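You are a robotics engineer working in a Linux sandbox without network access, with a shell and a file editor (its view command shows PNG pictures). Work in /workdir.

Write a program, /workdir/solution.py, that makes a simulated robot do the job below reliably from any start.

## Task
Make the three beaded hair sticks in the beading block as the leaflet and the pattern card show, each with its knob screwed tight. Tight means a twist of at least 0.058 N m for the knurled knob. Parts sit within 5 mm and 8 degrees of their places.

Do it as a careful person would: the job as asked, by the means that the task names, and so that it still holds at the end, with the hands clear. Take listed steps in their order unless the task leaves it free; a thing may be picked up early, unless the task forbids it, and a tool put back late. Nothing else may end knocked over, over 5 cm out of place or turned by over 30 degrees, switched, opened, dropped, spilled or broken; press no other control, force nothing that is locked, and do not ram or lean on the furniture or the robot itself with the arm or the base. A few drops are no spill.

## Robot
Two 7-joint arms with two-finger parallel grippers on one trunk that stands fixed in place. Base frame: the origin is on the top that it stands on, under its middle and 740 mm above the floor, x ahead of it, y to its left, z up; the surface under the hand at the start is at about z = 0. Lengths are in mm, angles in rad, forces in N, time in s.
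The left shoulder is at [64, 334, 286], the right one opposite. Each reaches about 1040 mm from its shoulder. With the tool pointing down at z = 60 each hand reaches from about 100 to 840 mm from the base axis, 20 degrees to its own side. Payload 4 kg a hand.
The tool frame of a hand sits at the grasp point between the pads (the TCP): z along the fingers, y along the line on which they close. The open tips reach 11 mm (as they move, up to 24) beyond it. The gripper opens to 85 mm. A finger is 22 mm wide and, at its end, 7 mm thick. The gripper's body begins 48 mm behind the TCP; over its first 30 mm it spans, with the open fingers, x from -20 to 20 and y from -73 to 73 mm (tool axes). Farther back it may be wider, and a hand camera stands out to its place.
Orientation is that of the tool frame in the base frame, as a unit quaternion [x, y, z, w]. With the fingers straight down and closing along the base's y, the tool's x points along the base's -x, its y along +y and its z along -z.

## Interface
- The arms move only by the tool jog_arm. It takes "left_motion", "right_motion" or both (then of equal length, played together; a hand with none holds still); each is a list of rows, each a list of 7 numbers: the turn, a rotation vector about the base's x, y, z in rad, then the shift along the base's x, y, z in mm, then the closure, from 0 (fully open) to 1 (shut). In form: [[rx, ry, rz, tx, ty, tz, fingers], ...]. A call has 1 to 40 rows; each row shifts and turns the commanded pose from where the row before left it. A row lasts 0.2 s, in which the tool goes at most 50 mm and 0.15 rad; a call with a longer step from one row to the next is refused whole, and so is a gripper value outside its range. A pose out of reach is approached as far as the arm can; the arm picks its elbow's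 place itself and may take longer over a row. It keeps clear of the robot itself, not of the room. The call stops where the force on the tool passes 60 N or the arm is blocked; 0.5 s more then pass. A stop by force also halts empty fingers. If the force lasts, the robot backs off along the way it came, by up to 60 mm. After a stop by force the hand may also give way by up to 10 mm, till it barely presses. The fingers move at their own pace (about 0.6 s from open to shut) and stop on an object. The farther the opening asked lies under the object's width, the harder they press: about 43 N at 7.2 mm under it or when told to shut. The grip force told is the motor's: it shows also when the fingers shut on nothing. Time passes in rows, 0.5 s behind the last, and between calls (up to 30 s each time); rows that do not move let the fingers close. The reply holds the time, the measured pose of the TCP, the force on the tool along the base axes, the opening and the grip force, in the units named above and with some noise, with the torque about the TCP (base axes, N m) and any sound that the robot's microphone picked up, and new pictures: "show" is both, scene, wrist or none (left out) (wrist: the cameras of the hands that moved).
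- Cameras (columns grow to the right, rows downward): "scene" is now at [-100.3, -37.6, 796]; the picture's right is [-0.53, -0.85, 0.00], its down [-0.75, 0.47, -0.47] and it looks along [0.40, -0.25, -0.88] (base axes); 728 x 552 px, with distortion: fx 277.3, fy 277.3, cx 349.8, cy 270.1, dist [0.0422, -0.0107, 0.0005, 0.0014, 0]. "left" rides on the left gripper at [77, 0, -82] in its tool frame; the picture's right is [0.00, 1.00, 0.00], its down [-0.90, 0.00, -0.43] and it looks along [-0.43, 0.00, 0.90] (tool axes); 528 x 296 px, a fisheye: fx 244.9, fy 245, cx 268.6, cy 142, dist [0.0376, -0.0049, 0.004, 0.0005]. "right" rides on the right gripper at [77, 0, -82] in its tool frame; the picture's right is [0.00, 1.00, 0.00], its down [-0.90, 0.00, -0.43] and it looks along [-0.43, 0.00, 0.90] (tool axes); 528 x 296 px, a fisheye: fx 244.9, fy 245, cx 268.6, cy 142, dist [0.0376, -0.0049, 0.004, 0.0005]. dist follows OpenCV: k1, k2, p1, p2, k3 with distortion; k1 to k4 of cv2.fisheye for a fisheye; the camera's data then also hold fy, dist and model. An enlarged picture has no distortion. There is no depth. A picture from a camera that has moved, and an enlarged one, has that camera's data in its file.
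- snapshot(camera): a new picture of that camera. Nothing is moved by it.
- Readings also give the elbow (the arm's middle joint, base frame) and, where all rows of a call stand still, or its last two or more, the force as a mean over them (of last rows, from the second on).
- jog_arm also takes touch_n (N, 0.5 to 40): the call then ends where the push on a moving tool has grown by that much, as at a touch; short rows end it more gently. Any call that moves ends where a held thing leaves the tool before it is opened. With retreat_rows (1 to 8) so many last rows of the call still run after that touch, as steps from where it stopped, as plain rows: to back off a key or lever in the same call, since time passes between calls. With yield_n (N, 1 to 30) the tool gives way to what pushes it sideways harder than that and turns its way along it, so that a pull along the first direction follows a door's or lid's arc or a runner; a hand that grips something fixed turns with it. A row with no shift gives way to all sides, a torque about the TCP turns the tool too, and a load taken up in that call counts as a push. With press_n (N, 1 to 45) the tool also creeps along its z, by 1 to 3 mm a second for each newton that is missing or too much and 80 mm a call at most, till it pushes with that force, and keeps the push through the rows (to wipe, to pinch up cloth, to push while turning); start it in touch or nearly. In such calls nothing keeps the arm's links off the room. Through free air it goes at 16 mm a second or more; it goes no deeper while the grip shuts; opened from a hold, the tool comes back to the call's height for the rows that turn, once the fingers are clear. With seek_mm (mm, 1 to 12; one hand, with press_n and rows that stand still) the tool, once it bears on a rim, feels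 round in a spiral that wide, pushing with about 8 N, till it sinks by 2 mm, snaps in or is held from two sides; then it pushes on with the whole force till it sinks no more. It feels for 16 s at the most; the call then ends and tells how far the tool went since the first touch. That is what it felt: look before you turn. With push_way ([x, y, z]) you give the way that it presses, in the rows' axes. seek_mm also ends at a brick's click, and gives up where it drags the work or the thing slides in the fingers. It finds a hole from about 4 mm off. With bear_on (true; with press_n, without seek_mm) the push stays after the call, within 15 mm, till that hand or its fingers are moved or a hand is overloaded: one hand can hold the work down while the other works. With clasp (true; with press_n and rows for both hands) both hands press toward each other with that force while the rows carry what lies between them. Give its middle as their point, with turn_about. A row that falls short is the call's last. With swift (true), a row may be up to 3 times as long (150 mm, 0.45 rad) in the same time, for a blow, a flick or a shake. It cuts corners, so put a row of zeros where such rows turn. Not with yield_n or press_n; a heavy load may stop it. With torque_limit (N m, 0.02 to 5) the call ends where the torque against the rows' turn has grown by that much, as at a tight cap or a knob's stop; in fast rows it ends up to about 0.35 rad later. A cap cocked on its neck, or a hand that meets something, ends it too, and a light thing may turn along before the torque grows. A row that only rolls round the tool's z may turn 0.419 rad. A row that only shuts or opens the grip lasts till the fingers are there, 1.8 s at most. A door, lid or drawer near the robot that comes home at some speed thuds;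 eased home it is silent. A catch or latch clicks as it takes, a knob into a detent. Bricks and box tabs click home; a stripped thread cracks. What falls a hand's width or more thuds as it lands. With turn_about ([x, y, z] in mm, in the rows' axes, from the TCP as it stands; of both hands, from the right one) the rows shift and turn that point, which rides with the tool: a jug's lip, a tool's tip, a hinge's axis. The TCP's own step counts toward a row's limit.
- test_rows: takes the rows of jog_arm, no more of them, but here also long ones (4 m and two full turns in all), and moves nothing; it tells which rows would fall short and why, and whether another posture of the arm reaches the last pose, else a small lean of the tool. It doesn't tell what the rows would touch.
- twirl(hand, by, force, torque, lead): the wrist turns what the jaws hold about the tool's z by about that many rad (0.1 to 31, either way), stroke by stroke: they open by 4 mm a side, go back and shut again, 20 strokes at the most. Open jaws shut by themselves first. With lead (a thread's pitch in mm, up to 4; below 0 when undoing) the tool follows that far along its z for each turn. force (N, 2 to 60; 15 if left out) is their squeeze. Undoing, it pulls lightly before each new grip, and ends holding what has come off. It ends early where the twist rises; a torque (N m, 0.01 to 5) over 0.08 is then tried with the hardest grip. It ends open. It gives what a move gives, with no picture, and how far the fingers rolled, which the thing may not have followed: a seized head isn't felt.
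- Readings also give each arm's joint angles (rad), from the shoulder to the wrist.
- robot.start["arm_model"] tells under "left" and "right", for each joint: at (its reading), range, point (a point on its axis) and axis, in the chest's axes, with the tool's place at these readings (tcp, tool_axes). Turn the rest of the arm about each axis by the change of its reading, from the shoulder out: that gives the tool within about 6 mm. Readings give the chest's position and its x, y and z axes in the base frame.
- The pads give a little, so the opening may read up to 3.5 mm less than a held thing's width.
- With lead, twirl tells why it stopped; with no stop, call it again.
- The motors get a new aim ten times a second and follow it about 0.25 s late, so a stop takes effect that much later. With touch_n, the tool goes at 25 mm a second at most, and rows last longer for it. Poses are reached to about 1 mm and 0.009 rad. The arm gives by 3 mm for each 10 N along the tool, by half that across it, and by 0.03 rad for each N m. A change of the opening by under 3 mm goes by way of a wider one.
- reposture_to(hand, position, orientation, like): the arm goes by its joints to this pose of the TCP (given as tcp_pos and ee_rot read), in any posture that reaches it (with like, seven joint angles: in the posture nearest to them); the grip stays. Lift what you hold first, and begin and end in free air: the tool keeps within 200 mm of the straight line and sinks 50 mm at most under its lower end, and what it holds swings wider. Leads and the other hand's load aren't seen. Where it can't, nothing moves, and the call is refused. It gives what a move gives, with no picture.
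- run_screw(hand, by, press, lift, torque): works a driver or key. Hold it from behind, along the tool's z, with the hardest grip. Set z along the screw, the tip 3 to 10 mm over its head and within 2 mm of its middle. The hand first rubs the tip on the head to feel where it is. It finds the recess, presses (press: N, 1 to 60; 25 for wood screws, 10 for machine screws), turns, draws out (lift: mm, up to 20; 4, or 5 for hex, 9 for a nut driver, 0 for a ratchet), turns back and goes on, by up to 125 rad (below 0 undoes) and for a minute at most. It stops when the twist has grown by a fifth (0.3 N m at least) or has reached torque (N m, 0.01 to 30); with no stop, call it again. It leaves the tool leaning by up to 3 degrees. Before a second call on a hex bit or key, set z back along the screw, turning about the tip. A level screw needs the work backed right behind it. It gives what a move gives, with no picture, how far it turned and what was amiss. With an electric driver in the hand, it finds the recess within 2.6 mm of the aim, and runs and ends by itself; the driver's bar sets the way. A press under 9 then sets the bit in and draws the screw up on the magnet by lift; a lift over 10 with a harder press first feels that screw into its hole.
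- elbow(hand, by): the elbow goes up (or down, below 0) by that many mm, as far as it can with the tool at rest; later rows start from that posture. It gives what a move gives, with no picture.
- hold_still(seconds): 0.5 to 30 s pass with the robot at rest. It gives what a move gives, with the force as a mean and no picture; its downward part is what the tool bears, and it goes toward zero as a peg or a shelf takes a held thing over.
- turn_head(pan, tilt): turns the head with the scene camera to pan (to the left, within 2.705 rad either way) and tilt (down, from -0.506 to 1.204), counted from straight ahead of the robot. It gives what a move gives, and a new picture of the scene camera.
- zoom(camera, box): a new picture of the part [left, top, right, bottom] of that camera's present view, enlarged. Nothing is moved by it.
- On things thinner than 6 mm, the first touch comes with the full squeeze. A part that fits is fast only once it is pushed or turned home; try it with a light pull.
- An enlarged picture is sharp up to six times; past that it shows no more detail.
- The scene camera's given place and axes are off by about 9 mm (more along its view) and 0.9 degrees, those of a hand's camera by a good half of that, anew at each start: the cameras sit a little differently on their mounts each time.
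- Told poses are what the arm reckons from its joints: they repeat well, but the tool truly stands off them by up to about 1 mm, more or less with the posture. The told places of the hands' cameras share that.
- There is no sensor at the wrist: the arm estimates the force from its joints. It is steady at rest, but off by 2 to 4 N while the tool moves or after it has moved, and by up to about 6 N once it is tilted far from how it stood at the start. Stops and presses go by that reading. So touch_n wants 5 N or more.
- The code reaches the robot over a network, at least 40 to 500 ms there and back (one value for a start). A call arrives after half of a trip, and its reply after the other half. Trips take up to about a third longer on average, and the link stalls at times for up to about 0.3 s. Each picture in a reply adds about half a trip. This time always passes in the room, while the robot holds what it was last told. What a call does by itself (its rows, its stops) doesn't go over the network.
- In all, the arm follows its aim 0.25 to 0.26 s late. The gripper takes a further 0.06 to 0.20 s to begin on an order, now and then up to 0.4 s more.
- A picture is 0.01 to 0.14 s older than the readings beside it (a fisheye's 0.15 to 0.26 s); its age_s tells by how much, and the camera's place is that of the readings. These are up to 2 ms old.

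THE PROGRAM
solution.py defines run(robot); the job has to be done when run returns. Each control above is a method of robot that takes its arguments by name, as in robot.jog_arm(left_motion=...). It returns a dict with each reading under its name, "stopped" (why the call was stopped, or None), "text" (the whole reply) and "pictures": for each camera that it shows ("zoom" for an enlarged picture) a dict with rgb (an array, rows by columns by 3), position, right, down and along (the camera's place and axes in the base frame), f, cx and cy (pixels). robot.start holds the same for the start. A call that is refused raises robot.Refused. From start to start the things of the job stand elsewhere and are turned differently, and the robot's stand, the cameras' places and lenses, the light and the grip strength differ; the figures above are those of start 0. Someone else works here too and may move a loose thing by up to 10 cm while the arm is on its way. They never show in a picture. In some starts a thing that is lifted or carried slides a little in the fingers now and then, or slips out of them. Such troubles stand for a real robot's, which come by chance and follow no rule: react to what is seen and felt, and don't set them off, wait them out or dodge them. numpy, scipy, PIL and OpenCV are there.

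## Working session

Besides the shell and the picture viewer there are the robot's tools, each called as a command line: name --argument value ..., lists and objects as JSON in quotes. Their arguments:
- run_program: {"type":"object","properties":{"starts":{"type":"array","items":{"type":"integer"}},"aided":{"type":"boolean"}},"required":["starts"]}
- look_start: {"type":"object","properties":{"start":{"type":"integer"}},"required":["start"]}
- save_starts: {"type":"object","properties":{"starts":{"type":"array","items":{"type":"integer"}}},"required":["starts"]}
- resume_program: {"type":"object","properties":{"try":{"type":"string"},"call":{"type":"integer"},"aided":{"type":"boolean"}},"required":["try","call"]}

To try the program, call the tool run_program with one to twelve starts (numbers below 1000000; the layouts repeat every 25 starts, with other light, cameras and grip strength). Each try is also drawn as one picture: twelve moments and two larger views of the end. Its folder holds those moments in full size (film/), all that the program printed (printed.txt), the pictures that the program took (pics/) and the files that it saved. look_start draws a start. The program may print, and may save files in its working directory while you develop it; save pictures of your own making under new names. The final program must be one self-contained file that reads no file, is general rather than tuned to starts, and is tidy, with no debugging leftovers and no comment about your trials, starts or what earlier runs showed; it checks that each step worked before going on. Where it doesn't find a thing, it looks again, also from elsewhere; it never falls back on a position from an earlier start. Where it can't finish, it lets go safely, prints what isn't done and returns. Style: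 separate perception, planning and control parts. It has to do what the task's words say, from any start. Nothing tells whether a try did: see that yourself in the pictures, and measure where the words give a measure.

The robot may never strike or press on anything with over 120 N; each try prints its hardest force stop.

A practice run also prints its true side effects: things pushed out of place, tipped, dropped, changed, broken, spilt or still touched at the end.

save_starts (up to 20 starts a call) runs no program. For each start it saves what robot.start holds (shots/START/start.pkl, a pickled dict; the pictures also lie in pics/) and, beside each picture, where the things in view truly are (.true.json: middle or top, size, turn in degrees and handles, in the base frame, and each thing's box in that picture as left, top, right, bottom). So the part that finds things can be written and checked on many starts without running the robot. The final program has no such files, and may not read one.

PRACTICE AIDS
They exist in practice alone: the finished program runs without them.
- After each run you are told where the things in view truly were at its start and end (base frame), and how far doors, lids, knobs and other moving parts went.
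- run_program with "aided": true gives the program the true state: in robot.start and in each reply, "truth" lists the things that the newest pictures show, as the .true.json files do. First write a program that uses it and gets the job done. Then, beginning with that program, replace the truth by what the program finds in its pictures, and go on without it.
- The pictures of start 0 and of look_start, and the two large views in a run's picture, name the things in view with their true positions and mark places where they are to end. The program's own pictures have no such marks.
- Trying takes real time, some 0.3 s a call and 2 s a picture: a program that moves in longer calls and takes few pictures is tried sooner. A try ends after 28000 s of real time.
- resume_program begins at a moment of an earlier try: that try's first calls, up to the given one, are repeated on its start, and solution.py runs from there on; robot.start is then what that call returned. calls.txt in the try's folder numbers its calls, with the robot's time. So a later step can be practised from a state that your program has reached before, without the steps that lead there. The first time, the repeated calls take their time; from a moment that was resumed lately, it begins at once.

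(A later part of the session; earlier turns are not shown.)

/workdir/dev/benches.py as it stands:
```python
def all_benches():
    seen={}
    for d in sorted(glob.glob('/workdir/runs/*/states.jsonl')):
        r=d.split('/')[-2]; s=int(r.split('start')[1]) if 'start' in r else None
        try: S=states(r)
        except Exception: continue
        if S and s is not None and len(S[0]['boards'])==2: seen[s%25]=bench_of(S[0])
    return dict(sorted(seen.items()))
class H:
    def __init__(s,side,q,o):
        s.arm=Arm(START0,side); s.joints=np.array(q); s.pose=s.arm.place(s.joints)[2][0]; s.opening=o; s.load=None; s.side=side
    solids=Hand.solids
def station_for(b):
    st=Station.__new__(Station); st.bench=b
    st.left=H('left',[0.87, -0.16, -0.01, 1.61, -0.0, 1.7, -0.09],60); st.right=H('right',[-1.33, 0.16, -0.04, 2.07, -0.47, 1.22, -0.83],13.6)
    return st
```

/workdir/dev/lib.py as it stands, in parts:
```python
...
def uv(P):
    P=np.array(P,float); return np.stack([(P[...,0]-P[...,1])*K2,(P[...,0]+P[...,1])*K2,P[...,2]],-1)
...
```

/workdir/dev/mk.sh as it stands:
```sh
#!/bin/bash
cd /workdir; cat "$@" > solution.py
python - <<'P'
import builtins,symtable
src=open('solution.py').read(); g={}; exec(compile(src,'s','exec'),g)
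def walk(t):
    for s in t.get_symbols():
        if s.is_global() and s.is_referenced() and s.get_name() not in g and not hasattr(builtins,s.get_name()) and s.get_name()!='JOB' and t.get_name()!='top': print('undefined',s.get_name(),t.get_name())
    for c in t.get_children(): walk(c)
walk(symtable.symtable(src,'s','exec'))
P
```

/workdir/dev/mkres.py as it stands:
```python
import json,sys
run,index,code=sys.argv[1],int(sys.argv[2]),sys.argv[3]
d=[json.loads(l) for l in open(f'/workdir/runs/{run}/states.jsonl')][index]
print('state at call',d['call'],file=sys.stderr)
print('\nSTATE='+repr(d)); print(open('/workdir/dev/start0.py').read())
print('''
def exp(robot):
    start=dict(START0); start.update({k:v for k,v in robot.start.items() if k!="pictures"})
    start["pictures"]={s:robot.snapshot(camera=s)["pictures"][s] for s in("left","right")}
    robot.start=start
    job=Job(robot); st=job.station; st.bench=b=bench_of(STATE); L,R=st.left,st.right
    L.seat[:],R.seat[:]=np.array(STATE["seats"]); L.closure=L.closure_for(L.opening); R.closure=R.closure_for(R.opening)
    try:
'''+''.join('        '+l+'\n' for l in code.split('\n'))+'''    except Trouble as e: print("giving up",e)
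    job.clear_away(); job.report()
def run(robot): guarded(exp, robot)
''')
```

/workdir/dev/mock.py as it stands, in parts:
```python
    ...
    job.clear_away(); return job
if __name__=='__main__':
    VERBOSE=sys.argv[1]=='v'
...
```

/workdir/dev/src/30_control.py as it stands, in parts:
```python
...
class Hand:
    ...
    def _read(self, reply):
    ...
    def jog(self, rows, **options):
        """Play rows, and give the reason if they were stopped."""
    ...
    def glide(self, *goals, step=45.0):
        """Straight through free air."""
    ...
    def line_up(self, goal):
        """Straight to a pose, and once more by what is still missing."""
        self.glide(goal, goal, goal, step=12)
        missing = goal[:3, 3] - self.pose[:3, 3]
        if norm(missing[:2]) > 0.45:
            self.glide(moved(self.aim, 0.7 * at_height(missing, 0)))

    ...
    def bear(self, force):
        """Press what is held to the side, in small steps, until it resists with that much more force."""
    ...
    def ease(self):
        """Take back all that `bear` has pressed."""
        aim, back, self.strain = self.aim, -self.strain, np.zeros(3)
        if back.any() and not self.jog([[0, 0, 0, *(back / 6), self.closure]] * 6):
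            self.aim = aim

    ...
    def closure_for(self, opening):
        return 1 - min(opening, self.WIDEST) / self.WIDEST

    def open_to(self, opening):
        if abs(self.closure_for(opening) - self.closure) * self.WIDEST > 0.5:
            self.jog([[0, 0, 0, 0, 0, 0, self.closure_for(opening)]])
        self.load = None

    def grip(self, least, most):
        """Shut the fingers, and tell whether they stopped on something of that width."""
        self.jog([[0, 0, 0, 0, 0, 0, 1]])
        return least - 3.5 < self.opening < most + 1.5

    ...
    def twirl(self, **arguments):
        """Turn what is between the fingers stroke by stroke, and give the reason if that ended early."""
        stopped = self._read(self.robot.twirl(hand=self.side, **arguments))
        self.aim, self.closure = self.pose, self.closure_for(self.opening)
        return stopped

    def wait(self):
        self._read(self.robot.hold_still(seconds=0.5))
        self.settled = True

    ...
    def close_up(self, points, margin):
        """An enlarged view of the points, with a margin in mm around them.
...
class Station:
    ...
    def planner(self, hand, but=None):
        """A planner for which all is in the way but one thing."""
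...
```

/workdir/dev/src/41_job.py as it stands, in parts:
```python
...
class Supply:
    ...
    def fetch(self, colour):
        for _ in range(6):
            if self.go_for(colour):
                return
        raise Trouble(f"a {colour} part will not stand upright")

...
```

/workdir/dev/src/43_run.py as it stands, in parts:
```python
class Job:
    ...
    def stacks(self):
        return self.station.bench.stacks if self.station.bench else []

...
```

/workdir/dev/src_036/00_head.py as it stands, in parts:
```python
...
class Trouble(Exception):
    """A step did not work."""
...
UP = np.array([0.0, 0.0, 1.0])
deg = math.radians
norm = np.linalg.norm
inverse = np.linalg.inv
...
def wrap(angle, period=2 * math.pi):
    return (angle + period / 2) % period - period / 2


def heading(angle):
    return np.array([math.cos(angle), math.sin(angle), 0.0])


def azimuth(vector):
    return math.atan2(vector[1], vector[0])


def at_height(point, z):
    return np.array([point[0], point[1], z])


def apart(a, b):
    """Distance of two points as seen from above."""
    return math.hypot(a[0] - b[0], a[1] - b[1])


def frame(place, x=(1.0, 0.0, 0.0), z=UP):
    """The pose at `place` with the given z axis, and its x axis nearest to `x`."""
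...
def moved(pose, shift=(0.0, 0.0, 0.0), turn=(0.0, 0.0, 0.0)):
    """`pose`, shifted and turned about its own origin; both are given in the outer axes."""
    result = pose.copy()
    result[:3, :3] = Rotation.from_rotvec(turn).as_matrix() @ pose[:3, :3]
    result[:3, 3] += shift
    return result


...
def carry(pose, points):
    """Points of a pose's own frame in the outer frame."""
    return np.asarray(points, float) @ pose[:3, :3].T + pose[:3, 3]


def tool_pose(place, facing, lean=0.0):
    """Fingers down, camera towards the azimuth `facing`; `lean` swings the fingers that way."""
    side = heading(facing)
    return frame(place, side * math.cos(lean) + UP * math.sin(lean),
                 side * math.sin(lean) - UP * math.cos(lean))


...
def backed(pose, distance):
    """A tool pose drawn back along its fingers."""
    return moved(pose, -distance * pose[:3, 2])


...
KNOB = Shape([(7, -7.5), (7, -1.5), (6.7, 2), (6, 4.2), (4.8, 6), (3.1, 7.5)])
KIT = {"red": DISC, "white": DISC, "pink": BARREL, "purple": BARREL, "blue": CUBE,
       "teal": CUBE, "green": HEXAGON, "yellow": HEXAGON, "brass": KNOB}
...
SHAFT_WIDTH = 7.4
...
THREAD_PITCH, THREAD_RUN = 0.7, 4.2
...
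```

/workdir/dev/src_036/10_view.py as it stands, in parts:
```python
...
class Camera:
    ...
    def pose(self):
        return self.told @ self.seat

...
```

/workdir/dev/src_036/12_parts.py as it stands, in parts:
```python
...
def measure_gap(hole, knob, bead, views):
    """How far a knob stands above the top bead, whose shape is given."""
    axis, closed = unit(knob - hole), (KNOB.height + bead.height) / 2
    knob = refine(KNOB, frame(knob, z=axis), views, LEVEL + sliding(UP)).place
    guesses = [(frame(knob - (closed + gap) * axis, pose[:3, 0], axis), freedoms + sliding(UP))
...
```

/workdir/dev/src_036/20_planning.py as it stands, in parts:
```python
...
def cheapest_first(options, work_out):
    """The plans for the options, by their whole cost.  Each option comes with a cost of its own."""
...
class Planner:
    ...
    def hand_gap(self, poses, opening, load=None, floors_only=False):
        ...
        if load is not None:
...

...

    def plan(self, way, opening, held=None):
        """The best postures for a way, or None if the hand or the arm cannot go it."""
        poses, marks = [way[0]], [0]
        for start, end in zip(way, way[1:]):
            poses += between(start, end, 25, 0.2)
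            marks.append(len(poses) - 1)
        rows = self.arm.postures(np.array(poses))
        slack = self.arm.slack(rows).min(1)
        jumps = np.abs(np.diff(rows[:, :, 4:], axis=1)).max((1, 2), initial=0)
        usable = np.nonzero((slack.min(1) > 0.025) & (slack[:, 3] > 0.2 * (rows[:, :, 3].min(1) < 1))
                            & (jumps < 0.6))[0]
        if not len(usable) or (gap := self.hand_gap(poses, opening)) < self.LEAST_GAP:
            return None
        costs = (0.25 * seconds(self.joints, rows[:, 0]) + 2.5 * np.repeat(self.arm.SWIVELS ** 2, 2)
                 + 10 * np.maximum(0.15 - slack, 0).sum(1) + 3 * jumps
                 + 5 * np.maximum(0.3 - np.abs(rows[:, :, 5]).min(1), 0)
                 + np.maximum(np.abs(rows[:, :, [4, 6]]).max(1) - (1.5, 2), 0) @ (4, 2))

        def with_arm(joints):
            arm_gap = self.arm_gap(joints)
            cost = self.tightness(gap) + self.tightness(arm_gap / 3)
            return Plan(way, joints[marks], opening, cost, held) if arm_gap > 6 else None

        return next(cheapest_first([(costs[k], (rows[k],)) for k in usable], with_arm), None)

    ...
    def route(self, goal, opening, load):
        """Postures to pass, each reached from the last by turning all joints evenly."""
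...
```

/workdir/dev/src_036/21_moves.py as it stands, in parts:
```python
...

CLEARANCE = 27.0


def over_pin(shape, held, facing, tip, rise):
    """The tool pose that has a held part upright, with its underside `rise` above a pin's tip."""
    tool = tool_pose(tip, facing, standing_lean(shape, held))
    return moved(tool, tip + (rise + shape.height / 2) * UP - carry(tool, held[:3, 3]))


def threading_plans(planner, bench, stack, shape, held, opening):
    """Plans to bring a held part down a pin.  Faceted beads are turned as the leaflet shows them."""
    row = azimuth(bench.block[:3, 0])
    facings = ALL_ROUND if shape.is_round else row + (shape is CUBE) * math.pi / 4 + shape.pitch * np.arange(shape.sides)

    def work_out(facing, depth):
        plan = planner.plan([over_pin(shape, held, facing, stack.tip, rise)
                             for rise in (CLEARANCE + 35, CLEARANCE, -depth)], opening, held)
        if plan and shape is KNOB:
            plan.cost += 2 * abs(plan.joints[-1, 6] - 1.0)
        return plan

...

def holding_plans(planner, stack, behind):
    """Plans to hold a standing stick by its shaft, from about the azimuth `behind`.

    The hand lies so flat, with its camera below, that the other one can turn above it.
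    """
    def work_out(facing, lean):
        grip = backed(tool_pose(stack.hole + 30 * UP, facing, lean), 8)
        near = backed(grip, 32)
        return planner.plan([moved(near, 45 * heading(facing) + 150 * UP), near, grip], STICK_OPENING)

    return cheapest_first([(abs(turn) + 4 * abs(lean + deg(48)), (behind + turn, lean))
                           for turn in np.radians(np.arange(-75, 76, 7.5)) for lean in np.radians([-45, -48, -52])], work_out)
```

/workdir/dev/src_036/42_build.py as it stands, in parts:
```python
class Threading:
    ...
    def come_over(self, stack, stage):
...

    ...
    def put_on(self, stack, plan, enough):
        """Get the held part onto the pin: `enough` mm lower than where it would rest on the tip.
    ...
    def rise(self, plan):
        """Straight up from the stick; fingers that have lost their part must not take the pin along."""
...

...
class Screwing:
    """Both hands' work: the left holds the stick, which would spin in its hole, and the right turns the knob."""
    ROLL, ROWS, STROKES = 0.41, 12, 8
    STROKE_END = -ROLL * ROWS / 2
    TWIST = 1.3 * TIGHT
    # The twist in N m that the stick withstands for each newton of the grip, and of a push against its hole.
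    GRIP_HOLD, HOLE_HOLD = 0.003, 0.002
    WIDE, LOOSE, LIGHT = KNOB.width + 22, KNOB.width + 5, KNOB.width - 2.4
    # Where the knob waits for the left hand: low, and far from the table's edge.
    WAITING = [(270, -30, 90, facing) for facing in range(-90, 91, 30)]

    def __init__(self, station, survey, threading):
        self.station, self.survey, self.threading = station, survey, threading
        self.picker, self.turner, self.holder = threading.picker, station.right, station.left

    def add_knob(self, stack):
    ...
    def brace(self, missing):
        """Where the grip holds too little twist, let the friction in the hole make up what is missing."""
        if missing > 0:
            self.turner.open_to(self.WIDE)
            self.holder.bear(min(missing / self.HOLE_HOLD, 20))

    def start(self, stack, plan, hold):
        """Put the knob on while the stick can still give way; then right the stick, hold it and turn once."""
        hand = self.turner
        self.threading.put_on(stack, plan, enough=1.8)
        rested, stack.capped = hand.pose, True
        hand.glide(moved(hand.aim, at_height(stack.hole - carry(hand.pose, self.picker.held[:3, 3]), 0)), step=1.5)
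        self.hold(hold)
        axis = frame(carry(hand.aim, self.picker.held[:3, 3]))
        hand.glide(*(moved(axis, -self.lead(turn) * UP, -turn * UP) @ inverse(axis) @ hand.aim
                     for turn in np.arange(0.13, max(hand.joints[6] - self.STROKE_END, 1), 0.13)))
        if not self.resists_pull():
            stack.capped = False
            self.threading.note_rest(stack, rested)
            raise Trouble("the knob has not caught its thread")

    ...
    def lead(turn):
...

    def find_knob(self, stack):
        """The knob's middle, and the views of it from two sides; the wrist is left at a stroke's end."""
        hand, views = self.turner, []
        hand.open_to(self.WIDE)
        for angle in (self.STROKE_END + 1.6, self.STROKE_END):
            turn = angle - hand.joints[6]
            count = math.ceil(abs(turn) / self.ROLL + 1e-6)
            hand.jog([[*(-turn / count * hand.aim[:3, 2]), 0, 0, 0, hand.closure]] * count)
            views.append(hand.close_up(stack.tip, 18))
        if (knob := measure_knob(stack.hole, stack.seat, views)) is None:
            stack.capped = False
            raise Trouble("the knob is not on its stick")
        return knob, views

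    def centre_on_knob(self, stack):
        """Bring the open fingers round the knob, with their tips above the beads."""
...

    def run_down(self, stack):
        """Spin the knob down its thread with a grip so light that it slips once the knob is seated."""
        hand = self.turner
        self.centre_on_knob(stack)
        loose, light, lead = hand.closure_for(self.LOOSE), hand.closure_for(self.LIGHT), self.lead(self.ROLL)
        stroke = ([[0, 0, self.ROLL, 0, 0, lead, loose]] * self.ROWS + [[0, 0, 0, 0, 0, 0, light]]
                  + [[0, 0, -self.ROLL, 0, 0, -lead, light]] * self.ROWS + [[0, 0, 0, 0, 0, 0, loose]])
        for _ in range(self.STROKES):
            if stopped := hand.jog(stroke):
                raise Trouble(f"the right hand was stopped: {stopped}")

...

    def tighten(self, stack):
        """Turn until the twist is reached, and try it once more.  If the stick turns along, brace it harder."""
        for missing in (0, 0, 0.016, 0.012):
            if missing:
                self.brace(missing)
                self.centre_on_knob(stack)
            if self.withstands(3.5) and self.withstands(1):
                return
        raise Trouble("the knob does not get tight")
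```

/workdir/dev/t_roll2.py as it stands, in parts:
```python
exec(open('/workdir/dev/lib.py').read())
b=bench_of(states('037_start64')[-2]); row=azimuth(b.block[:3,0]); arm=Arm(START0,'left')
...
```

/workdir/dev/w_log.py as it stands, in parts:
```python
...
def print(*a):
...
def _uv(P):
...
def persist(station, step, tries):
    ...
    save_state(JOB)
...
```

View /workdir/runs/038_start0/film.png

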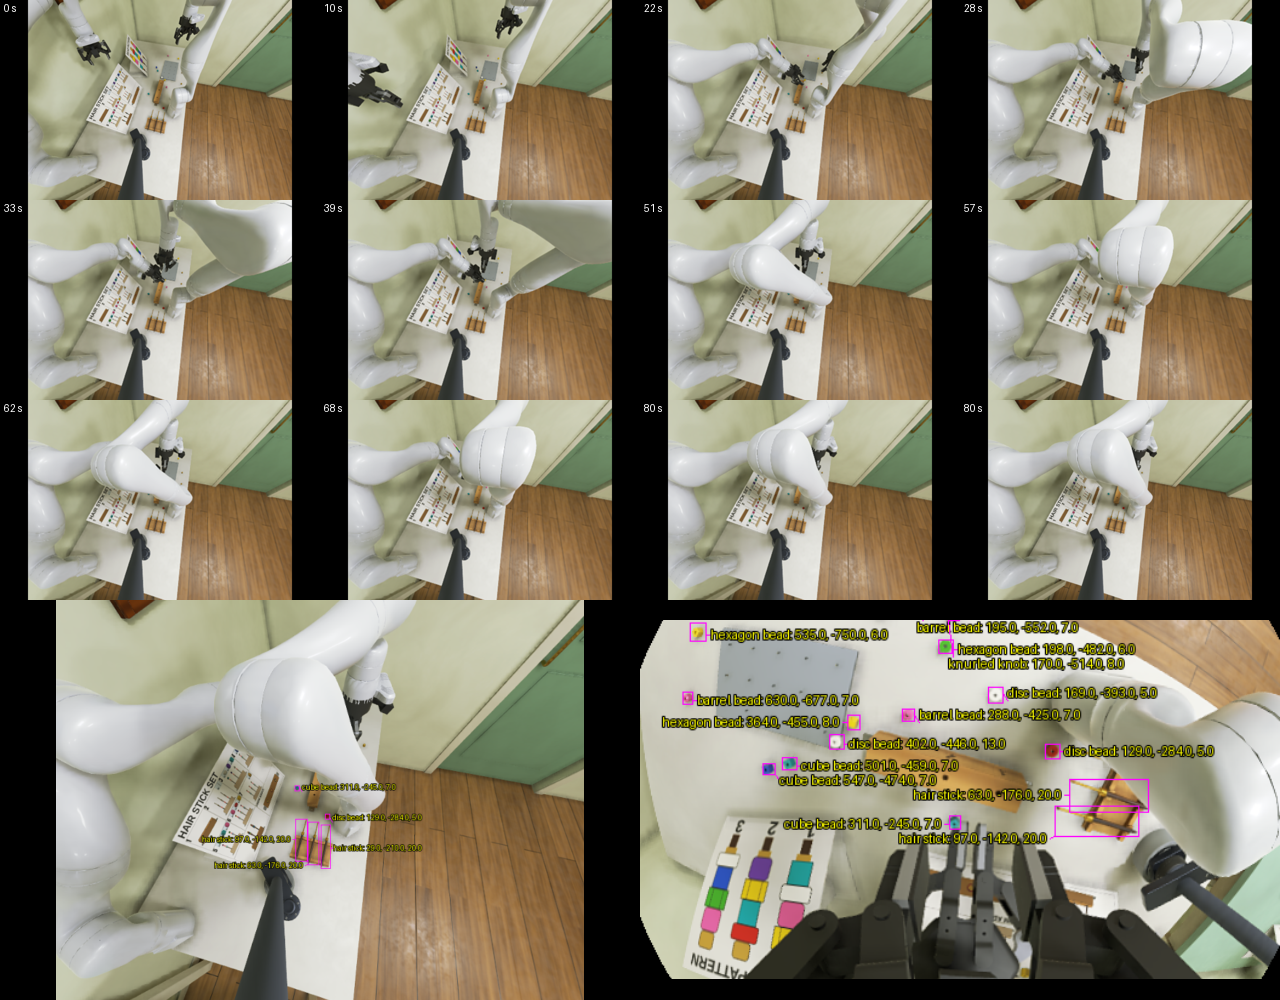

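```bash
cd /workdir; cat > dev/x_p1.txt <<'EOF'
stack=b.stacks[1]; S=job.screwing; T=job.threading; P=T.picker; hand=R
def tell(label):
    r=robot.snapshot(camera="right")
    things=[t for t in r.get("truth") or [] if apart(t["centre"],stack.hole)<15 and ("stick" in t["name"] or "knob" in t["name"] or t["centre"][2]>155)]
    print(label,_uv(hand.pose[:3,3]),"F",hand.force,"q7 %.2f o %.1f g %.0f"%(hand.joints[6],hand.opening,hand.squeeze),[(t["name"][:4],_uv(t["centre"]).tolist(),t.get("tilt"),t.get("yaw")) for t in things])
job.supply.fetch("brass")
plan=T.come_over(stack,0)
T.put_on(stack,plan,enough=1.8); tell("on")
hand.glide(moved(hand.aim, at_height(stack.hole - carry(hand.pose, P.held[:3, 3]), 0)), step=1.5); tell("centred")
axis = frame(carry(hand.aim, P.held[:3, 3]))
hand.glide(*(moved(axis, -S.lead(turn) * UP, -turn * UP) @ inverse(axis) @ hand.aim for turn in np.arange(0.13, max(hand.joints[6] - S.STROKE_END, 1), 0.13)))
tell("turned without load")
stack.capped=True
S.centre_on_knob(stack); tell("centred on knob")
hand.grip(10,15); hand.line_up(tool_pose(at_height(stack.hole,hand.aim[2,3]),azimuth(hand.aim[:3,0]))); hand.open_to(S.LOOSE)
loose=hand.closure; lead=S.lead(S.ROLL); way=-b.block[:3,1]
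def stroke(side):
    s=side*way/3
    rows=[[0,0,S.ROLL,0,0,lead,loose]]*S.ROWS+[[0,0,0,0,0,0,1]]+[[0,0,0,*s,1]]*3+[[0,0,-S.ROLL,0,0,-lead,1]]*S.ROWS+[[0,0,0,0,0,0,1]]*2
    aim=hand.aim; st_=hand.jog(rows); hand.aim=aim; tell(f"stroke side {side} {st_}")
    hand.jog([[0,0,0,*-s,1]]*3+[[0,0,0,0,0,0,1],[0,0,0,0,0,0,loose]]); hand.aim=aim
for side in (0,6,6,8,8,10,10,10,10,10,10): stroke(side)
tell("run down")
for force in (10,15,20):
    turn=-0.8-hand.joints[6]; n=math.ceil(abs(turn)/0.4+1e-6); hand.jog([[0,0,turn/n,0,0,0,loose]]*n)
    hand.grip(10,15); aim=hand.aim; hand.bear(force); tell(f"bearing {force} strain {norm(hand.strain):.1f}")
    r=robot.twirl(hand="right",by=0.8,force=60,torque=0.075,lead=0.7); hand._read(r); hand.closure=hand.closure_for(hand.opening)
    tell("twirl "+str(r["stopped"])+" "+" ".join(l for l in r["text"].split("\n") if "rolled" in l or "strokes" in l or "sound" in l.lower()))
    hand.wait(); tell("waited")
    hand.ease(); tell("eased"); hand.aim=hand.pose; hand.line_up(tool_pose(at_height(stack.hole,aim[2,3]),azimuth(hand.pose[:3,0])))
knob,views=S.find_knob(stack); print("gap",measure_gap(stack.hole,knob,KIT[stack.wanted[-1]],views))
T.rise(plan)
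EOF
python dev/mkres.py 037_start64 -2 "$(cat dev/x_p1.txt)" > dev/w_res.py; dev/mk.sh dev/src/*.py dev/w_log.py dev/w_res.py; sed -n 712,715p runs/037_start64/calls.txt
```

```text
712 1283.8 s jog_arm
713 1286.1 s jog_arm
714 1291.1 s reposture_to
715 1295.1 s reposture_to
state at call 713
```

resume_program --try "037_start64" --call 713 --aided true

```text
start 64: the program ran to its end; ended at 1643 s after 164 calls; force stops 0; side effects: none; picture: runs/039_start64/film.png
truly, at the start (base frame, mm): hair stick middle [29.0, -210.0, 20.0], turned 45.0 degrees; cube bead middle [218.0, -421.0, 7.0], turned -88.0 degrees; disc bead middle [363.0, -539.0, 13.0], turned -159.0 degrees; barrel bead middle [405.0, -697.0, 7.0], turned 69.0 degrees; hexagon bead middle [404.0, -765.0, 6.0], turned 174.0 degrees; hair stick middle [63.0, -176.0, 20.0], turned 45.0 degrees; barrel bead middle [533.0, -464.0, 7.0], turned 74.0 degrees; hexagon bead middle [241.0, -496.0, 6.0], turned 7.0 degrees; cube bead middle [262.0, -612.0, 7.0], turned 111.0 degrees; disc bead middle [427.0, -565.0, 13.0], turned 145.0 degrees; hair stick middle [97.0, -142.0, 20.0], turned 45.0 degrees; disc bead middle [588.0, -751.0, 5.0], turned 26.0 degrees; cube bead middle [558.0, -429.0, 7.0], turned -126.0 degrees; hexagon bead middle [301.0, -416.0, 6.0], turned -42.0 degrees; barrel bead middle [459.0, -347.0, 7.0], turned 79.0 degrees; knurled knob middle [423.0, -412.0, 8.0], turned 80.0 degrees
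truly, at the end (base frame, mm): hair stick middle [277.0, -331.0, 89.0], turned -150.0 degrees; cube bead middle [225.0, -279.0, 124.0], turned -132.0 degrees; disc bead middle [333.0, -385.0, 121.0], turned -114.0 degrees; barrel bead middle [225.0, -279.0, 147.0], turned 144.0 degrees; hexagon bead middle [279.0, -329.0, 137.0], turned 103.0 degrees; hair stick middle [332.0, -385.0, 89.0], turned -34.0 degrees; barrel bead middle [278.0, -330.0, 124.0], turned -7.0 degrees; hexagon bead middle [225.0, -279.0, 160.0], turned 164.0 degrees; cube bead middle [279.0, -329.0, 150.0], turned 13.0 degrees; disc bead middle [279.0, -329.0, 161.0], turned 55.0 degrees; hair stick middle [224.0, -279.0, 89.0], turned -58.0 degrees; disc bead middle [225.0, -279.0, 135.0], turned 86.0 degrees; cube bead middle [334.0, -386.0, 133.0], turned -45.0 degrees; hexagon bead middle [334.0, -386.0, 146.0], turned -15.0 degrees; barrel bead middle [335.0, -386.0, 159.0], turned 65.0 degrees; knurled knob middle [280.0, -328.0, 173.0], turned 154.0 degrees
)]
bearing 10 strain 18.0 [431.6 -53.7 196.5] F [7.7 7.3 1.3] q7 -0.75 o 13.1 g 24 [('hair', [431.3, -45.3, 91.0], 6, -61.0), ('disc', [432.7, -52.3, 163.0], 6, 146.0), ('knur', [432.7, -53.7, 175.0], 6, -73.0)]
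twirl None fingers rolled: 0.803 strokes: 1 [430.8 -50.5 197.5] F [-0.2 -1.7 -2.2] q7 -1.57 o 21.2 g 0 [('hair', [427.8, -41.7, 89.0], 2, -63.0), ('disc', [425.7, -43.8, 161.0], 2, 144.0), ('knur', [425.7, -43.8, 173.0], 2, -113.0)]
waited [430.8 -50.5 197.5] F [ 0.5 -1.8 -2.3] q7 -1.57 o 21.2 g 0 [('hair', [427.8, -41.7, 89.0], 2, -63.0), ('disc', [425.7, -43.8, 161.0], 2, 144.0), ('knur', [425.7, -43.8, 173.0], 2, -113.0)]
eased [431.4 -32.2 197.3] F [ 0.6 -2.9 -1.7] q7 -1.64 o 21.2 g 0 [('hair', [429.2, -37.5, 89.0], 3, -61.0), ('disc', [428.5, -33.9, 161.0], 3, 146.0), ('knur', [428.5, -33.9, 173.0], 3, -111.0)]
bearing 15 strain 21.0 [432.  -55.4 197.4] F [8.7 8.9 2.2] q7 -0.71 o 13.1 g 24 [('hair', [428.5, -45.3, 92.0], 6, -61.0), ('disc', [426.4, -53.0, 164.0], 6, 144.0)]
twirl None fingers rolled: 0.803 strokes: 1 [431.3 -52.1 198.1] F [ 0.6 -1.5 -1.8] q7 -1.54 o 21.2 g 0 [('hair', [428.5, -39.6, 89.0], 2, -105.0), ('disc', [426.4, -40.3, 161.0], 2, 100.0), ('knur', [425.7, -39.6, 173.0], 2, -161.0)]
waited [431.3 -52.1 198.1] F [-0.1 -1.6 -1.3] q7 -1.54 o 21.2 g 0 [('hair', [428.5, -39.6, 89.0], 2, -105.0), ('disc', [426.4, -40.3, 161.0], 2, 100.0), ('knur', [425.7, -39.6, 173.0], 2, -161.0)]
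eased [432.4 -31.5 198.1] F [-1.2 -2.5 -2.2] q7 -1.62 o 21.2 g 0 [('hair', [429.9, -38.2, 89.0], 2, -103.0), ('disc', [429.9, -35.4, 161.0], 2, 102.0), ('knur', [429.9, -35.4, 173.0], 2, -159.0)]
bearing 20 strain 21.0 [431.3 -56.  196.6] F [7.8 5.9 1.3] q7 -0.71 o 13.1 g 24 [('hair', [429.2, -46.0, 91.0], 6, -104.0)]
twirl None fingers rolled: 0.803 strokes: 1 [430.6 -50.9 197.4] F [ 0.4 -0.5 -1. ] q7 -1.54 o 21.2 g 0 [('hair', [428.5, -39.6, 89.0], 2, -155.0), ('disc', [425.7, -39.6, 161.0], 2, 50.0), ('knur', [425.7, -39.6, 173.0], 2, 149.0)]
waited [430.6 -50.9 197.4] F [ 0.1 -0.7 -1.2] q7 -1.54 o 21.2 g 0 [('hair', [428.5, -39.6, 89.0], 2, -155.0), ('disc', [425.7, -39.6, 161.0], 2, 50.0), ('knur', [425.7, -39.6, 173.0], 2, 149.0)]
eased [432.  -30.5 197.6] F [-0.9 -2.5 -0.8] q7 -1.62 o 21.2 g 0 [('hair', [429.2, -37.5, 89.0], 2, -151.0), ('disc', [429.2, -34.6, 161.0], 2, 55.0), ('knur', [429.9, -33.9, 173.0], 2, 153.0)]
gap -0.7639897557241042
stick 1 is done
stick 2 is not done: its knob is not tight
stick 3 is not done: its knob is not tight
```

```bash
cd /workdir; cut -c1-260 runs/039_start64/printed.txt | head -24; grep -n "bear<" runs/039_start64/log.txt | head -14 | cut -c1-150
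```

```text
on [433.8 -34.6 195.7] F [ 1.  -1.7 -0.7] q7 1.06 o 13.6 g 24 [('hair', [432.0, -37.5, 89.0], 3, -30.0), ('disc', [433.5, -33.2, 161.0], 3, 176.0), ('knur', [433.5, -33.2, 177.0], 3, -115.0)]
centred [432.3 -40.5 196. ] F [ 1.5 -0.6 -1.4] q7 1.07 o 13.6 g 24 [('hair', [430.6, -40.3, 89.0], 1, -29.0), ('disc', [432.0, -38.9, 162.0], 1, 177.0), ('knur', [432.0, -38.9, 177.0], 1, -115.0)]
turned without load [430.7 -40.1 196. ] F [ 0.6 -1.2  0. ] q7 -2.41 o 13.6 g 24 [('hair', [429.9, -41.0, 89.0], 1, 130.0), ('disc', [429.9, -42.4, 162.0], 1, -24.0), ('knur', [429.9, -42.4, 178.0], 1, 45.0)]
centred on knob [426.7 -41.3 195.4] F [ 0.4 -1.1 -1.9] q7 -2.32 o 35.6 g 0 [('hair', [428.5, -41.0, 89.0], 2, 130.0), ('disc', [426.4, -41.7, 161.0], 2, -24.0), ('knur', [426.4, -41.7, 177.0], 2, 45.0)]
stroke side 0 None [430.9 -39.9 194.9] F [-0.4 -1.1 -0.5] q7 -2.40 o 13.6 g 24 [('hair', [430.6, -40.3, 89.0], 0, -147.0), ('disc', [430.6, -40.3, 162.0], 0, 59.0), ('knur', [430.6, -40.3, 178.0], 0, 123.0)]
stroke side 6 None [431.2 -46.  195.1] F [ 1.1 -0.4 -0.8] q7 -2.38 o 13.1 g 24 [('hair', [430.6, -43.1, 89.0], 3, -63.0), ('disc', [430.6, -46.0, 162.0], 3, 143.0), ('knur', [431.3, -46.7, 178.0], 3, -165.0)]
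stroke side 6 None [431.4 -46.  194.7] F [-1.  -0.8  0.1] q7 -2.40 o 13.1 g 24 [('hair', [430.6, -41.7, 89.0], 2, 121.0), ('disc', [431.3, -43.8, 162.0], 2, -33.0), ('knur', [431.3, -43.8, 177.0], 2, -76.0)]
stroke side 8 None [431.3 -48.2 194.6] F [ 0.3  0.6 -1.3] q7 -2.39 o 13.1 g 24 [('hair', [430.6, -43.1, 89.0], 3, 70.0), ('disc', [430.6, -47.4, 161.0], 3, -84.0), ('knur', [431.3, -48.1, 177.0], 3, 14.0)]
stroke side 8 None [431.1 -48.3 195. ] F [ 0.4 -0.5 -0.6] q7 -2.40 o 13.1 g 24 [('hair', [430.6, -43.1, 89.0], 3, 21.0), ('disc', [430.6, -46.0, 161.0], 3, -133.0), ('knur', [430.6, -47.4, 176.0], 3, 104.0)]
stroke side 10 None [431.4 -49.4 195.5] F [ 1.7  0.1 -1.1] q7 -2.39 o 13.1 g 23 [('hair', [431.3, -43.8, 89.0], 4, -5.0), ('disc', [430.6, -48.8, 162.0], 4, -159.0), ('knur', [430.6, -50.2, 176.0], 4, -165.0)]
stroke side 10 None [430.6 -49.6 195.2] F [ 0.8 -0.2 -1.2] q7 -2.38 o 13.1 g 24 [('hair', [430.6, -43.1, 89.0], 4, -13.0), ('disc', [430.6, -47.4, 162.0], 4, -167.0), ('knur', [430.6, -48.8, 176.0], 4, -75.0)]
stroke side 10 None [431.1 -49.4 195.4] F [ 1.   0.6 -0.1] q7 -2.38 o 13.6 g 24 [('hair', [430.6, -43.1, 89.0], 4, -33.0), ('disc', [431.3, -48.1, 162.0], 4, 174.0), ('knur', [430.6, -50.2, 175.0], 4, 15.0)]
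stroke side 10 None [431.1 -49.8 195.1] F [ 1.6  0.2 -1.3] q7 -2.39 o 13.6 g 24 [('hair', [430.6, -43.1, 89.0], 4, -43.0), ('disc', [431.3, -46.7, 162.0], 4, 164.0), ('knur', [431.3, -48.1, 174.0], 4, 105.0)]
stroke side 10 None [431.1 -49.9 195.1] F [ 0.6 -1.4  0. ] q7 -2.37 o 13.6 g 24 [('hair', [430.6, -43.1, 89.0], 4, -65.0), ('disc', [431.3, -48.1, 162.0], 4, 143.0), ('knur', [430.6, -48.8, 174.0], 4, -164.0)]
stroke side 10 None [431.3 -49.2 195.3] F [ 0.5  0.4 -0.1] q7 -2.39 o 13.6 g 24 [('hair', [430.6, -43.1, 89.0], 4, -63.0), ('disc', [431.3, -48.1, 162.0], 4, 144.0), ('knur', [431.3, -49.5, 174.0], 4, -75.0)]
run down [431.  -39.7 195.1] F [ 1.1 -1.3 -1.4] q7 -2.42 o 19.1 g 0 [('hair', [430.6, -41.7, 89.0], 2, -63.0), ('disc', [432.7, -43.8, 161.0], 2, 144.0), ('knur', [432.7, -43.8, 173.0], 2, -75.0)]
bearing 10 strain 18.0 [431.6 -53.7 196.5] F [7.7 7.3 1.3] q7 -0.75 o 13.1 g 24 [('hair', [431.3, -45.3, 91.0], 6, -61.0), ('disc', [432.7, -52.3, 163.0], 6, 146.0), ('knur', [432.7, -53.7, 175.0], 6, -73.0)]
twirl None fingers rolled: 0.803 strokes: 1 [430.8 -50.5 197.5] F [-0.2 -1.7 -2.2] q7 -1.57 o 21.2 g 0 [('hair', [427.8, -41.7, 89.0], 2, -63.0), ('disc', [425.7, -43.8, 161.0], 2, 144.0), ('knur', [425.7, -43.8, 173.0], 2, -113.0)]
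waited [430.8 -50.5 197.5] F [ 0.5 -1.8 -2.3] q7 -1.57 o 21.2 g 0 [('hair', [427.8, -41.7, 89.0], 2, -63.0), ('disc', [425.7, -43.8, 161.0], 2, 144.0), ('knur', [425.7, -43.8, 173.0], 2, -113.0)]
eased [431.4 -32.2 197.3] F [ 0.6 -2.9 -1.7] q7 -1.64 o 21.2 g 0 [('hair', [429.2, -37.5, 89.0], 3, -61.0), ('disc', [428.5, -33.9, 161.0], 3, 146.0), ('knur', [428.5, -33.9, 173.0], 3, -111.0)]
bearing 15 strain 21.0 [432.  -55.4 197.4] F [8.7 8.9 2.2] q7 -0.71 o 13.1 g 24 [('hair', [428.5, -45.3, 92.0], 6, -61.0), ('disc', [426.4, -53.0, 164.0], 6, 144.0)]
twirl None fingers rolled: 0.803 strokes: 1 [431.3 -52.1 198.1] F [ 0.6 -1.5 -1.8] q7 -1.54 o 21.2 g 0 [('hair', [428.5, -39.6, 89.0], 2, -105.0), ('disc', [426.4, -40.3, 161.0], 2, 100.0), ('knur', [425.7, -39.6, 173.0], 2, -161.0)]
waited [431.3 -52.1 198.1] F [-0.1 -1.6 -1.3] q7 -1.54 o 21.2 g 0 [('hair', [428.5, -39.6, 89.0], 2, -105.0), ('disc', [426.4, -40.3, 161.0], 2, 100.0), ('knur', [425.7, -39.6, 173.0], 2, -161.0)]
eased [432.4 -31.5 198.1] F [-1.2 -2.5 -2.2] q7 -1.62 o 21.2 g 0 [('hair', [429.9, -38.2, 89.0], 2, -103.0), ('disc', [429.9, -35.4, 161.0], 2, 102.0), ('knur', [429.9, -35.4, 173.0], 2, -159.0)]
105:  82 t=1518.3 cpu= 0.0 hold_ r [0.5] [431.3 -40.  194.7] o=13.1 g=24 F=[ 0.6 -1.6 -0.3] wait<bear<exp<run
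106:  83 t=1519.7 cpu= 0.0 jog_a r [3] [431.3 -40.9 194.8] o=13.1 g=24 F=[ 0.8 -0.3 -0.9] bear<exp<run
107:  84 t=1521.2 cpu= 0.0 jog_a r [3] [431.1 -43.1 194.8] o=13.1 g=24 F=[ 1.6  0.3 -0.3] bear<exp<run
108:  85 t=1522.6 cpu= 0.0 jog_a r [3] [431.1 -43.8 194.6] o=13.1 g=25 F=[ 1.8  0.  -1.5] bear<exp<run
109:  86 t=1524.1 cpu= 0.0 jog_a r [3] [430.8 -45.9 194.7] o=13.1 g=24 F=[ 1.  -0.8 -1.5] bear<exp<run
110:  87 t=1525.5 cpu= 0.0 jog_a r [3] [431.2 -47.2 194.7] o=13.1 g=24 F=[ 2.5  0.5 -1.4] bear<exp<run
111:  88 t=1526.9 cpu= 0.0 jog_a r [3] [430.9 -48.4 194.6] o=13.1 g=24 F=[ 2.3  0.8 -2.1] bear<exp<run
112:  89 t=1528.3 cpu= 0.0 jog_a r [3] [431.3 -49.5 194.5] o=13.1 g=24 F=[ 3.7  3.  -2.1] bear<exp<run
113:  90 t=1529.8 cpu= 0.0 jog_a r [3] [430.9 -50.5 195.1] o=13.1 g=23 F=[ 4.3  2.8 -1.2] bear<exp<run
114:  91 t=1531.2 cpu= 0.0 jog_a r [3] [430.9 -51.5 195. ] o=13.1 g=24 F=[ 4.   3.6 -1. ] bear<exp<run
115:  92 t=1532.7 cpu= 0.0 jog_a r [3] [431.  -52.  195.5] o=13.1 g=24 F=[ 5.4  4.6 -1.6] bear<exp<run
116:  93 t=1534.2 cpu= 0.0 jog_a r [3] [431.8 -52.8 196. ] o=13.1 g=24 F=[ 6.6  5.8 -1.2] bear<exp<run
117:  94 t=1535.6 cpu= 0.0 jog_a r [3] [431.6 -53.7 196.5] o=13.1 g=24 F=[7.7 7.3 1.3] bear<exp<run
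132: 105 t=1552.8 cpu= 0.0 hold_ r [0.5] [431.8 -40.  194.5] o=13.1 g=23 F=[ 0.5 -1.3 -1.4] wait<bear<exp<run
```

```bash
cd /workdir; cp -r dev/src dev/src_037; python - <<'EOF'
import re
def sub(f,a,b):
    s=open(f).read(); assert s.count(a)==1,(f,a,s.count(a)); open(f,'w').write(s.replace(a,b))
P='dev/src/20_planning.py'; M='dev/src/21_moves.py'; B='dev/src/42_build.py'
sub(P,'def plan(self, way, opening, held=None):','def plan(self, way, opening, held=None, least=LEAST_GAP):')
sub(P,'(gap := self.hand_gap(poses, opening)) < self.LEAST_GAP:','(gap := self.hand_gap(poses, opening)) < least:')
sub(M,'''CLEARANCE = 27.0

''','''CLEARANCE = 27.0
WRIST_ANGLES, FIRST_TURN = np.linspace(-2.46, 2.46, 61), 3.45
KNOB_OPENING = KNOB.width + 22


def free_rolls(planner, pose, wrist):
    """How far a hand round a knob can roll on (below 0) and back, from a pose with the wrist at that angle."""
    turns = WRIST_ANGLES - wrist
    rolled = ((turn, planner.hand_gap(moved(pose, turn=turn * UP), KNOB_OPENING) > 4) for turn in turns)
    arcs = [[turn for turn, _ in run] for is_free, run in itertools.groupby(rolled, lambda entry: entry[1]) if is_free]
    arc = min(arcs, key=lambda arc: np.abs(arc).min(), default=[0.0])
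    return arc[0], arc[-1]

''')
sub(M,'''            plan.cost += 2 * abs(plan.joints[-1, 6] - 1.0)
''','''            on, back = free_rolls(planner, plan.way[-1], plan.joints[-1, 6])
            plan.cost += 2 * abs(on + min(back - on, FIRST_TURN)) + 20 / (back - on + 0.1) + 20 * max(on, -back, 0)
''')
s=open(M).read(); s=s[:s.index('def holding_plans')]+'''def holding_plans(planner, stack, behind):
    """Plans to hold a standing stick by its shaft, from about the azimuth `behind`.

    By choice the hand lies so flat, with its camera below, that the other one can turn all round above it.
    Before a near leaflet it stands steeper, grips nearer to its tips, and may use up some of its margins.
    """
    def work_out(facing, lean, steep):
        grip = backed(tool_pose(stack.hole + (30 - steep / 4) * UP, facing, deg(-lean)), 8 + steep / 2.4)
        near = backed(grip, 32 - steep / 2)
        return planner.plan([moved(near, 45 * heading(facing) + 150 * UP), near, grip], SHAFT_WIDTH + 13, least=-3)

    leans = [(lean, max(45 - lean, 0)) for lean in (52, 48, 45, 42, 39, 36, 33)]
    return cheapest_first([(abs(turn) + 0.07 * abs(lean - 48) + 1.5 * steep, (behind + turn, lean, steep))
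                           for turn in np.radians(np.arange(-75, 76, 3.75)) for lean, steep in leans], work_out)
'''
open(M,'w').write(s)
sub(B,'''    ROLL, ROWS, STROKES = 0.41, 12, 8
    STROKE_END = -ROLL * ROWS / 2
''','''    ROLL, SHORTEST_STROKE = 0.41, 0.3
    RUN = 2 * math.pi * THREAD_RUN / THREAD_PITCH
''')
sub(B,'WIDE, LOOSE, LIGHT = KNOB.width + 22, KNOB.width + 5, KNOB.width - 2.4','LOOSE, LIGHT = KNOB.width + 5, KNOB.width - 2.4')
sub(B,'self.turner.open_to(self.WIDE)','self.turner.open_to(KNOB_OPENING)')
sub(B,'''                     for turn in np.arange(0.13, max(hand.joints[6] - self.STROKE_END, 1), 0.13)))''',
'''                     for turn in np.arange(0.13, max(-self.free_rolls(stack)[0], self.SHORTEST_STROKE), 0.13)))''')
s=open(B).read(); a=s.index('    def find_knob(self, stack):'); b=s.index('        if (knob := measure_knob')
s=s[:a]+'''    def free_rolls(self, stack):
        on, back = free_rolls(self.station.planner(self.turner, stack), self.turner.aim, self.turner.joints[6])
        if back - on < self.SHORTEST_STROKE:
            raise Trouble("the right hand has no room to turn")
        return on, back

    def rolling(self, turn, closure, lead=0.0):
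        """Rows that roll the right hand about its own axis; a turn below 0 is the way that the knob goes on."""
        count = math.ceil(abs(turn) / self.ROLL + 1e-6)
        return [[*(-turn / count * self.turner.aim[:3, 2]), 0, 0, lead / count, closure]] * count

    def play(self, rows):
        if stopped := self.turner.jog(rows):
            raise Trouble(f"the right hand was stopped: {stopped}")

    def find_knob(self, stack):
        """The knob's middle, and the views of it from two sides; the wrist is left at a stroke's end."""
        hand, views = self.turner, []
        hand.open_to(KNOB_OPENING)
        on, back = self.free_rolls(stack)
        first = min(on + 1.6, back)
        for turn in (first, on - first):
            self.play(self.rolling(turn, hand.closure))
            views.append(hand.close_up(stack.tip, 18))
'''+s[b:]
a=s.index('        loose, light, lead = '); b=s.index('    def tighten(self')
s=s[:a]+'''        loose, light = hand.closure_for(self.LOOSE), hand.closure_for(self.LIGHT)
        turn = max(self.free_rolls(stack)[1], self.SHORTEST_STROKE)
        stroke = (self.rolling(turn, loose, self.lead(turn)) + [[0, 0, 0, 0, 0, 0, light]]
                  + self.rolling(-turn, light, -self.lead(turn)) + [[0, 0, 0, 0, 0, 0, loose]])
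        for _ in range(math.ceil(self.RUN / turn)):
            self.play(stroke)

    def withstands(self, stack, by):
        """Turn the knob on with a firm grip, and tell whether it held out against the whole twist."""
        while by > 0.1:
            on, back = self.free_rolls(stack)
            turn = min(by, back - on)
            self.play(self.rolling(max(on + turn, 0), self.turner.closure_for(self.LOOSE)))
            if "twist" in (self.turner.twirl(by=turn, force=60, torque=self.TWIST, lead=THREAD_PITCH) or ""):
                return True
            by -= turn
        return False

'''+s[b:]
s=s.replace('if self.withstands(3.5) and self.withstands(1):','if self.withstands(stack, 3.5) and self.withstands(stack, 1):')
open(B,'w').write(s)
EOF
dev/mk.sh dev/src/*.py
cat > dev/t_hold3.py <<'EOF'
exec(open('/workdir/dev/lib.py').read()); exec(open('/workdir/dev/benches.py').read())
def report(b):
    for s in b.stacks: s.standing=True; s.beads=4
    b.sticks=[]; b.parts=[]; out=[]; row=azimuth(b.block[:3,0]); ok=True
    for stack in b.stacks:
        st=station_for(b); t=time.time()
        behind = azimuth(b.block[:3, 1]) + deg(15); pl=st.planner(st.left,stack)
        p=next((p for p in itertools.islice(holding_plans(pl,stack,behind),8) if st.planner(st.left).route(p.joints[0],60,None)),None)
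        if p is None: out.append('-'*46); ok=False; continue
        st.left=H('left',p.joints[-1],p.opening); st.left.pose=p.way[-1]
        held=frame((0,0,20),(1,0,0),(0,0,-1)); pr=st.planner(st.right,stack)
        q=next(threading_plans(pr,b,stack,KNOB,held,22),None)
        w=free_rolls(pr,q.way[-1],q.joints[-1,6]) if q else (0,0)
        out.append(f'az{math.degrees(wrap(azimuth(p.way[2][:3,0])-row)):4.0f} l{math.degrees(math.atan2(p.way[2][2,0],-p.way[2][2,2])):4.0f} g{pl.hand_gap(p.way[1:],20):3.0f} roll {w[0]:5.2f} {w[1]:4.2f} q7 {q.joints[-1,6] if q else 0:5.2f} {time.time()-t:3.1f}s')
    L=max(b.boards,key=lambda x:x.width)
    return ok,f'{uv(carry(L.pose,(420,0,0)))[:2].round()} '+' | '.join(out)
if __name__=='__main__':
  for k,b in all_benches().items(): print(f'{k:2d}',report(b)[1],flush=True)
EOF
time python dev/t_hold3.py
```

```text
 0 [444. 116.] az 105 l -48 g 11 roll -3.47 1.45 q7  1.01 2.8s | az 105 l -48 g  7 roll -3.52 1.40 q7  1.06 2.5s | az 105 l -48 g  7 roll -3.45 1.47 q7  0.99 2.3s
 1 [471.  88.] az 105 l -45 g 10 roll -3.47 1.45 q7  1.01 2.9s | az 101 l -45 g 10 roll -3.52 1.40 q7  1.06 2.7s | az 101 l -45 g 10 roll -3.45 1.47 q7  0.99 2.4s
 2 [489.  84.] az 109 l -45 g 10 roll -3.47 1.45 q7  1.01 2.9s | az 101 l -45 g  8 roll -3.52 1.40 q7  1.06 2.7s | az 105 l -45 g  6 roll -3.45 1.47 q7  0.99 2.3s
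 3 [488.  90.] az 105 l -45 g 10 roll -3.47 1.45 q7  1.01 2.9s | az 101 l -45 g 10 roll -3.52 1.40 q7  1.06 2.7s | az 101 l -45 g 10 roll -3.45 1.47 q7  0.99 2.4s
 4 [479. 125.] az 105 l -45 g 10 roll -3.47 1.45 q7  1.01 2.9s | az 101 l -45 g 10 roll -3.52 1.40 q7  1.06 2.7s | az 101 l -48 g 10 roll -3.45 1.47 q7  0.99 2.2s
 5 [452. 114.] az 105 l -48 g 10 roll -3.46 1.46 q7  1.00 2.8s | az 101 l -48 g 10 roll -3.52 1.40 q7  1.06 2.5s | az 105 l -48 g  7 roll -3.45 1.47 q7  0.99 2.2s
 6 [393.  98.] az 109 l -45 g 10 roll -3.47 1.45 q7  1.01 3.0s | az 101 l -45 g 10 roll -3.52 1.40 q7  1.06 2.5s | az 101 l -48 g 10 roll -3.45 1.47 q7  0.99 2.2s
 7 [479. 124.] az 105 l -48 g 10 roll -3.47 1.45 q7  1.01 2.8s | az 101 l -48 g 10 roll -3.52 1.40 q7  1.06 2.7s | az 105 l -48 g  7 roll -3.45 1.47 q7  0.99 2.3s
 8 [500. 139.] az 105 l -48 g 10 roll -3.47 1.45 q7  1.01 2.8s | az 101 l -48 g 10 roll -3.52 1.40 q7  1.06 2.6s | az 101 l -48 g 10 roll -3.45 1.47 q7  0.99 2.3s
 9 [393.  57.] az 139 l -48 g  9 roll -3.46 1.46 q7  1.00 2.8s | az  79 l -45 g 10 roll -3.51 1.41 q7  1.05 2.8s | az  97 l -45 g 10 roll -3.44 1.48 q7  0.98 2.5s
10 [444. 136.] az 105 l -48 g 11 roll -3.47 1.45 q7  1.01 2.8s | az 101 l -48 g 11 roll -3.52 1.40 q7  1.06 2.5s | az 101 l -48 g 11 roll -3.45 1.47 q7  0.99 2.3s
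11 [501. 183.] az 105 l -48 g 10 roll -3.47 1.45 q7  1.01 2.8s | az 101 l -48 g 10 roll -3.52 1.40 q7  1.06 2.6s | az 101 l -48 g 10 roll -3.45 1.47 q7  0.99 2.3s
12 [415.  69.] az 113 l -45 g  7 roll -3.47 1.45 q7  1.01 3.0s | az  75 l -45 g  5 roll -3.52 1.40 q7  1.06 2.8s | az  90 l -45 g 10 roll -3.45 1.47 q7  0.99 2.4s
13 [444.  71.] az 105 l -45 g 10 roll -3.47 1.45 q7  1.01 3.0s | az 101 l -42 g  9 roll -1.68 0.04 q7 -0.78 2.9s | az 101 l -42 g  9 roll -1.62 0.02 q7 -0.84 2.5s
14 [453.  46.] az 135 l -48 g 10 roll -3.47 1.45 q7  1.01 2.7s | az 101 l -33 g  4 roll -0.82 0.17 q7 -1.56 2.5s | az  94 l -36 g  9 roll -0.56 0.67 q7 -1.90 2.2s
15 [465.  77.] az 105 l -45 g 10 roll -3.46 1.46 q7  1.00 2.9s | az 105 l -45 g  5 roll -3.51 1.41 q7  1.05 2.7s | az 101 l -42 g  9 roll -1.61 0.03 q7 -0.85 2.5s
16 [421.  70.] az 128 l -45 g  8 roll -3.47 1.45 q7  1.01 2.8s | az  75 l -45 g  6 roll -3.52 1.40 q7  1.06 2.7s | az 105 l -45 g  6 roll -3.45 1.47 q7  0.99 2.3s
17 [471. 110.] az 105 l -48 g 10 roll -3.46 1.46 q7  1.00 2.7s | az 101 l -48 g 10 roll -3.52 1.40 q7  1.06 2.6s | az 105 l -48 g  7 roll -3.45 1.47 q7  0.99 2.4s
18 [434.  86.] az 105 l -45 g 10 roll -3.47 1.45 q7  1.01 3.1s | az 101 l -45 g 10 roll -3.52 1.40 q7  1.06 2.8s | az 101 l -45 g 10 roll -3.45 1.47 q7  0.99 2.5s
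19 [504. 120.] az  83 l -45 g 10 roll -3.47 1.45 q7  1.01 3.3s | az 101 l -45 g 10 roll -3.52 1.40 q7  1.06 2.8s | az 101 l -45 g 10 roll -3.45 1.47 q7  0.99 2.5s
real	2m38.270s
user	2m37.782s
sys	0m0.203s
```

```bash
cd /workdir; sed -i 's/0.07 \* abs(lean - 48) + 1.5 \* steep/0.07 * abs(lean - 48) + 8 * (steep > 0) + steep/' dev/src/21_moves.py
cat > dev/t_hold4.py <<'EOF'
__name__='x'
exec(open('/workdir/dev/t_hold3.py').read())
B=all_benches(); rng=np.random.default_rng(1); rows=[]; N=0
while len(rows)<45:
    u,v,yaw=rng.uniform(183,300),rng.uniform(52,152),deg(rng.uniform(-12,12)); N+=1
    if v+210*math.sin(yaw)<66: rows.append((v+210*math.sin(yaw),u,v,yaw))
print('share',len(rows)/N)
for _,u,v,yaw in sorted(rows,reverse=True):
    b=B[14]; x=W(math.cos(yaw),math.sin(yaw),0); back=np.cross(UP,x)
    L=max(b.boards,key=lambda x:x.width); L.pose=frame(W(u,v,0)-210*x,x,-back*.866+UP*.5)
    print(report(b)[1],flush=True)
EOF
(cp -r dev/src dev/src_t; SRC=src_t python dev/t_hold4.py > dev/o1.txt 2>&1 &)
cat > dev/x_v1.txt <<'EOF'
for stack in b.stacks[1:]:
    persist(st, functools.partial(job.screwing.add_knob, stack), 3)
EOF
python dev/mkres.py 037_start64 -2 "$(cat dev/x_v1.txt)" > dev/w_res.py; dev/mk.sh dev/src/*.py dev/w_log.py dev/w_res.py
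```

```text
state at call 713
```

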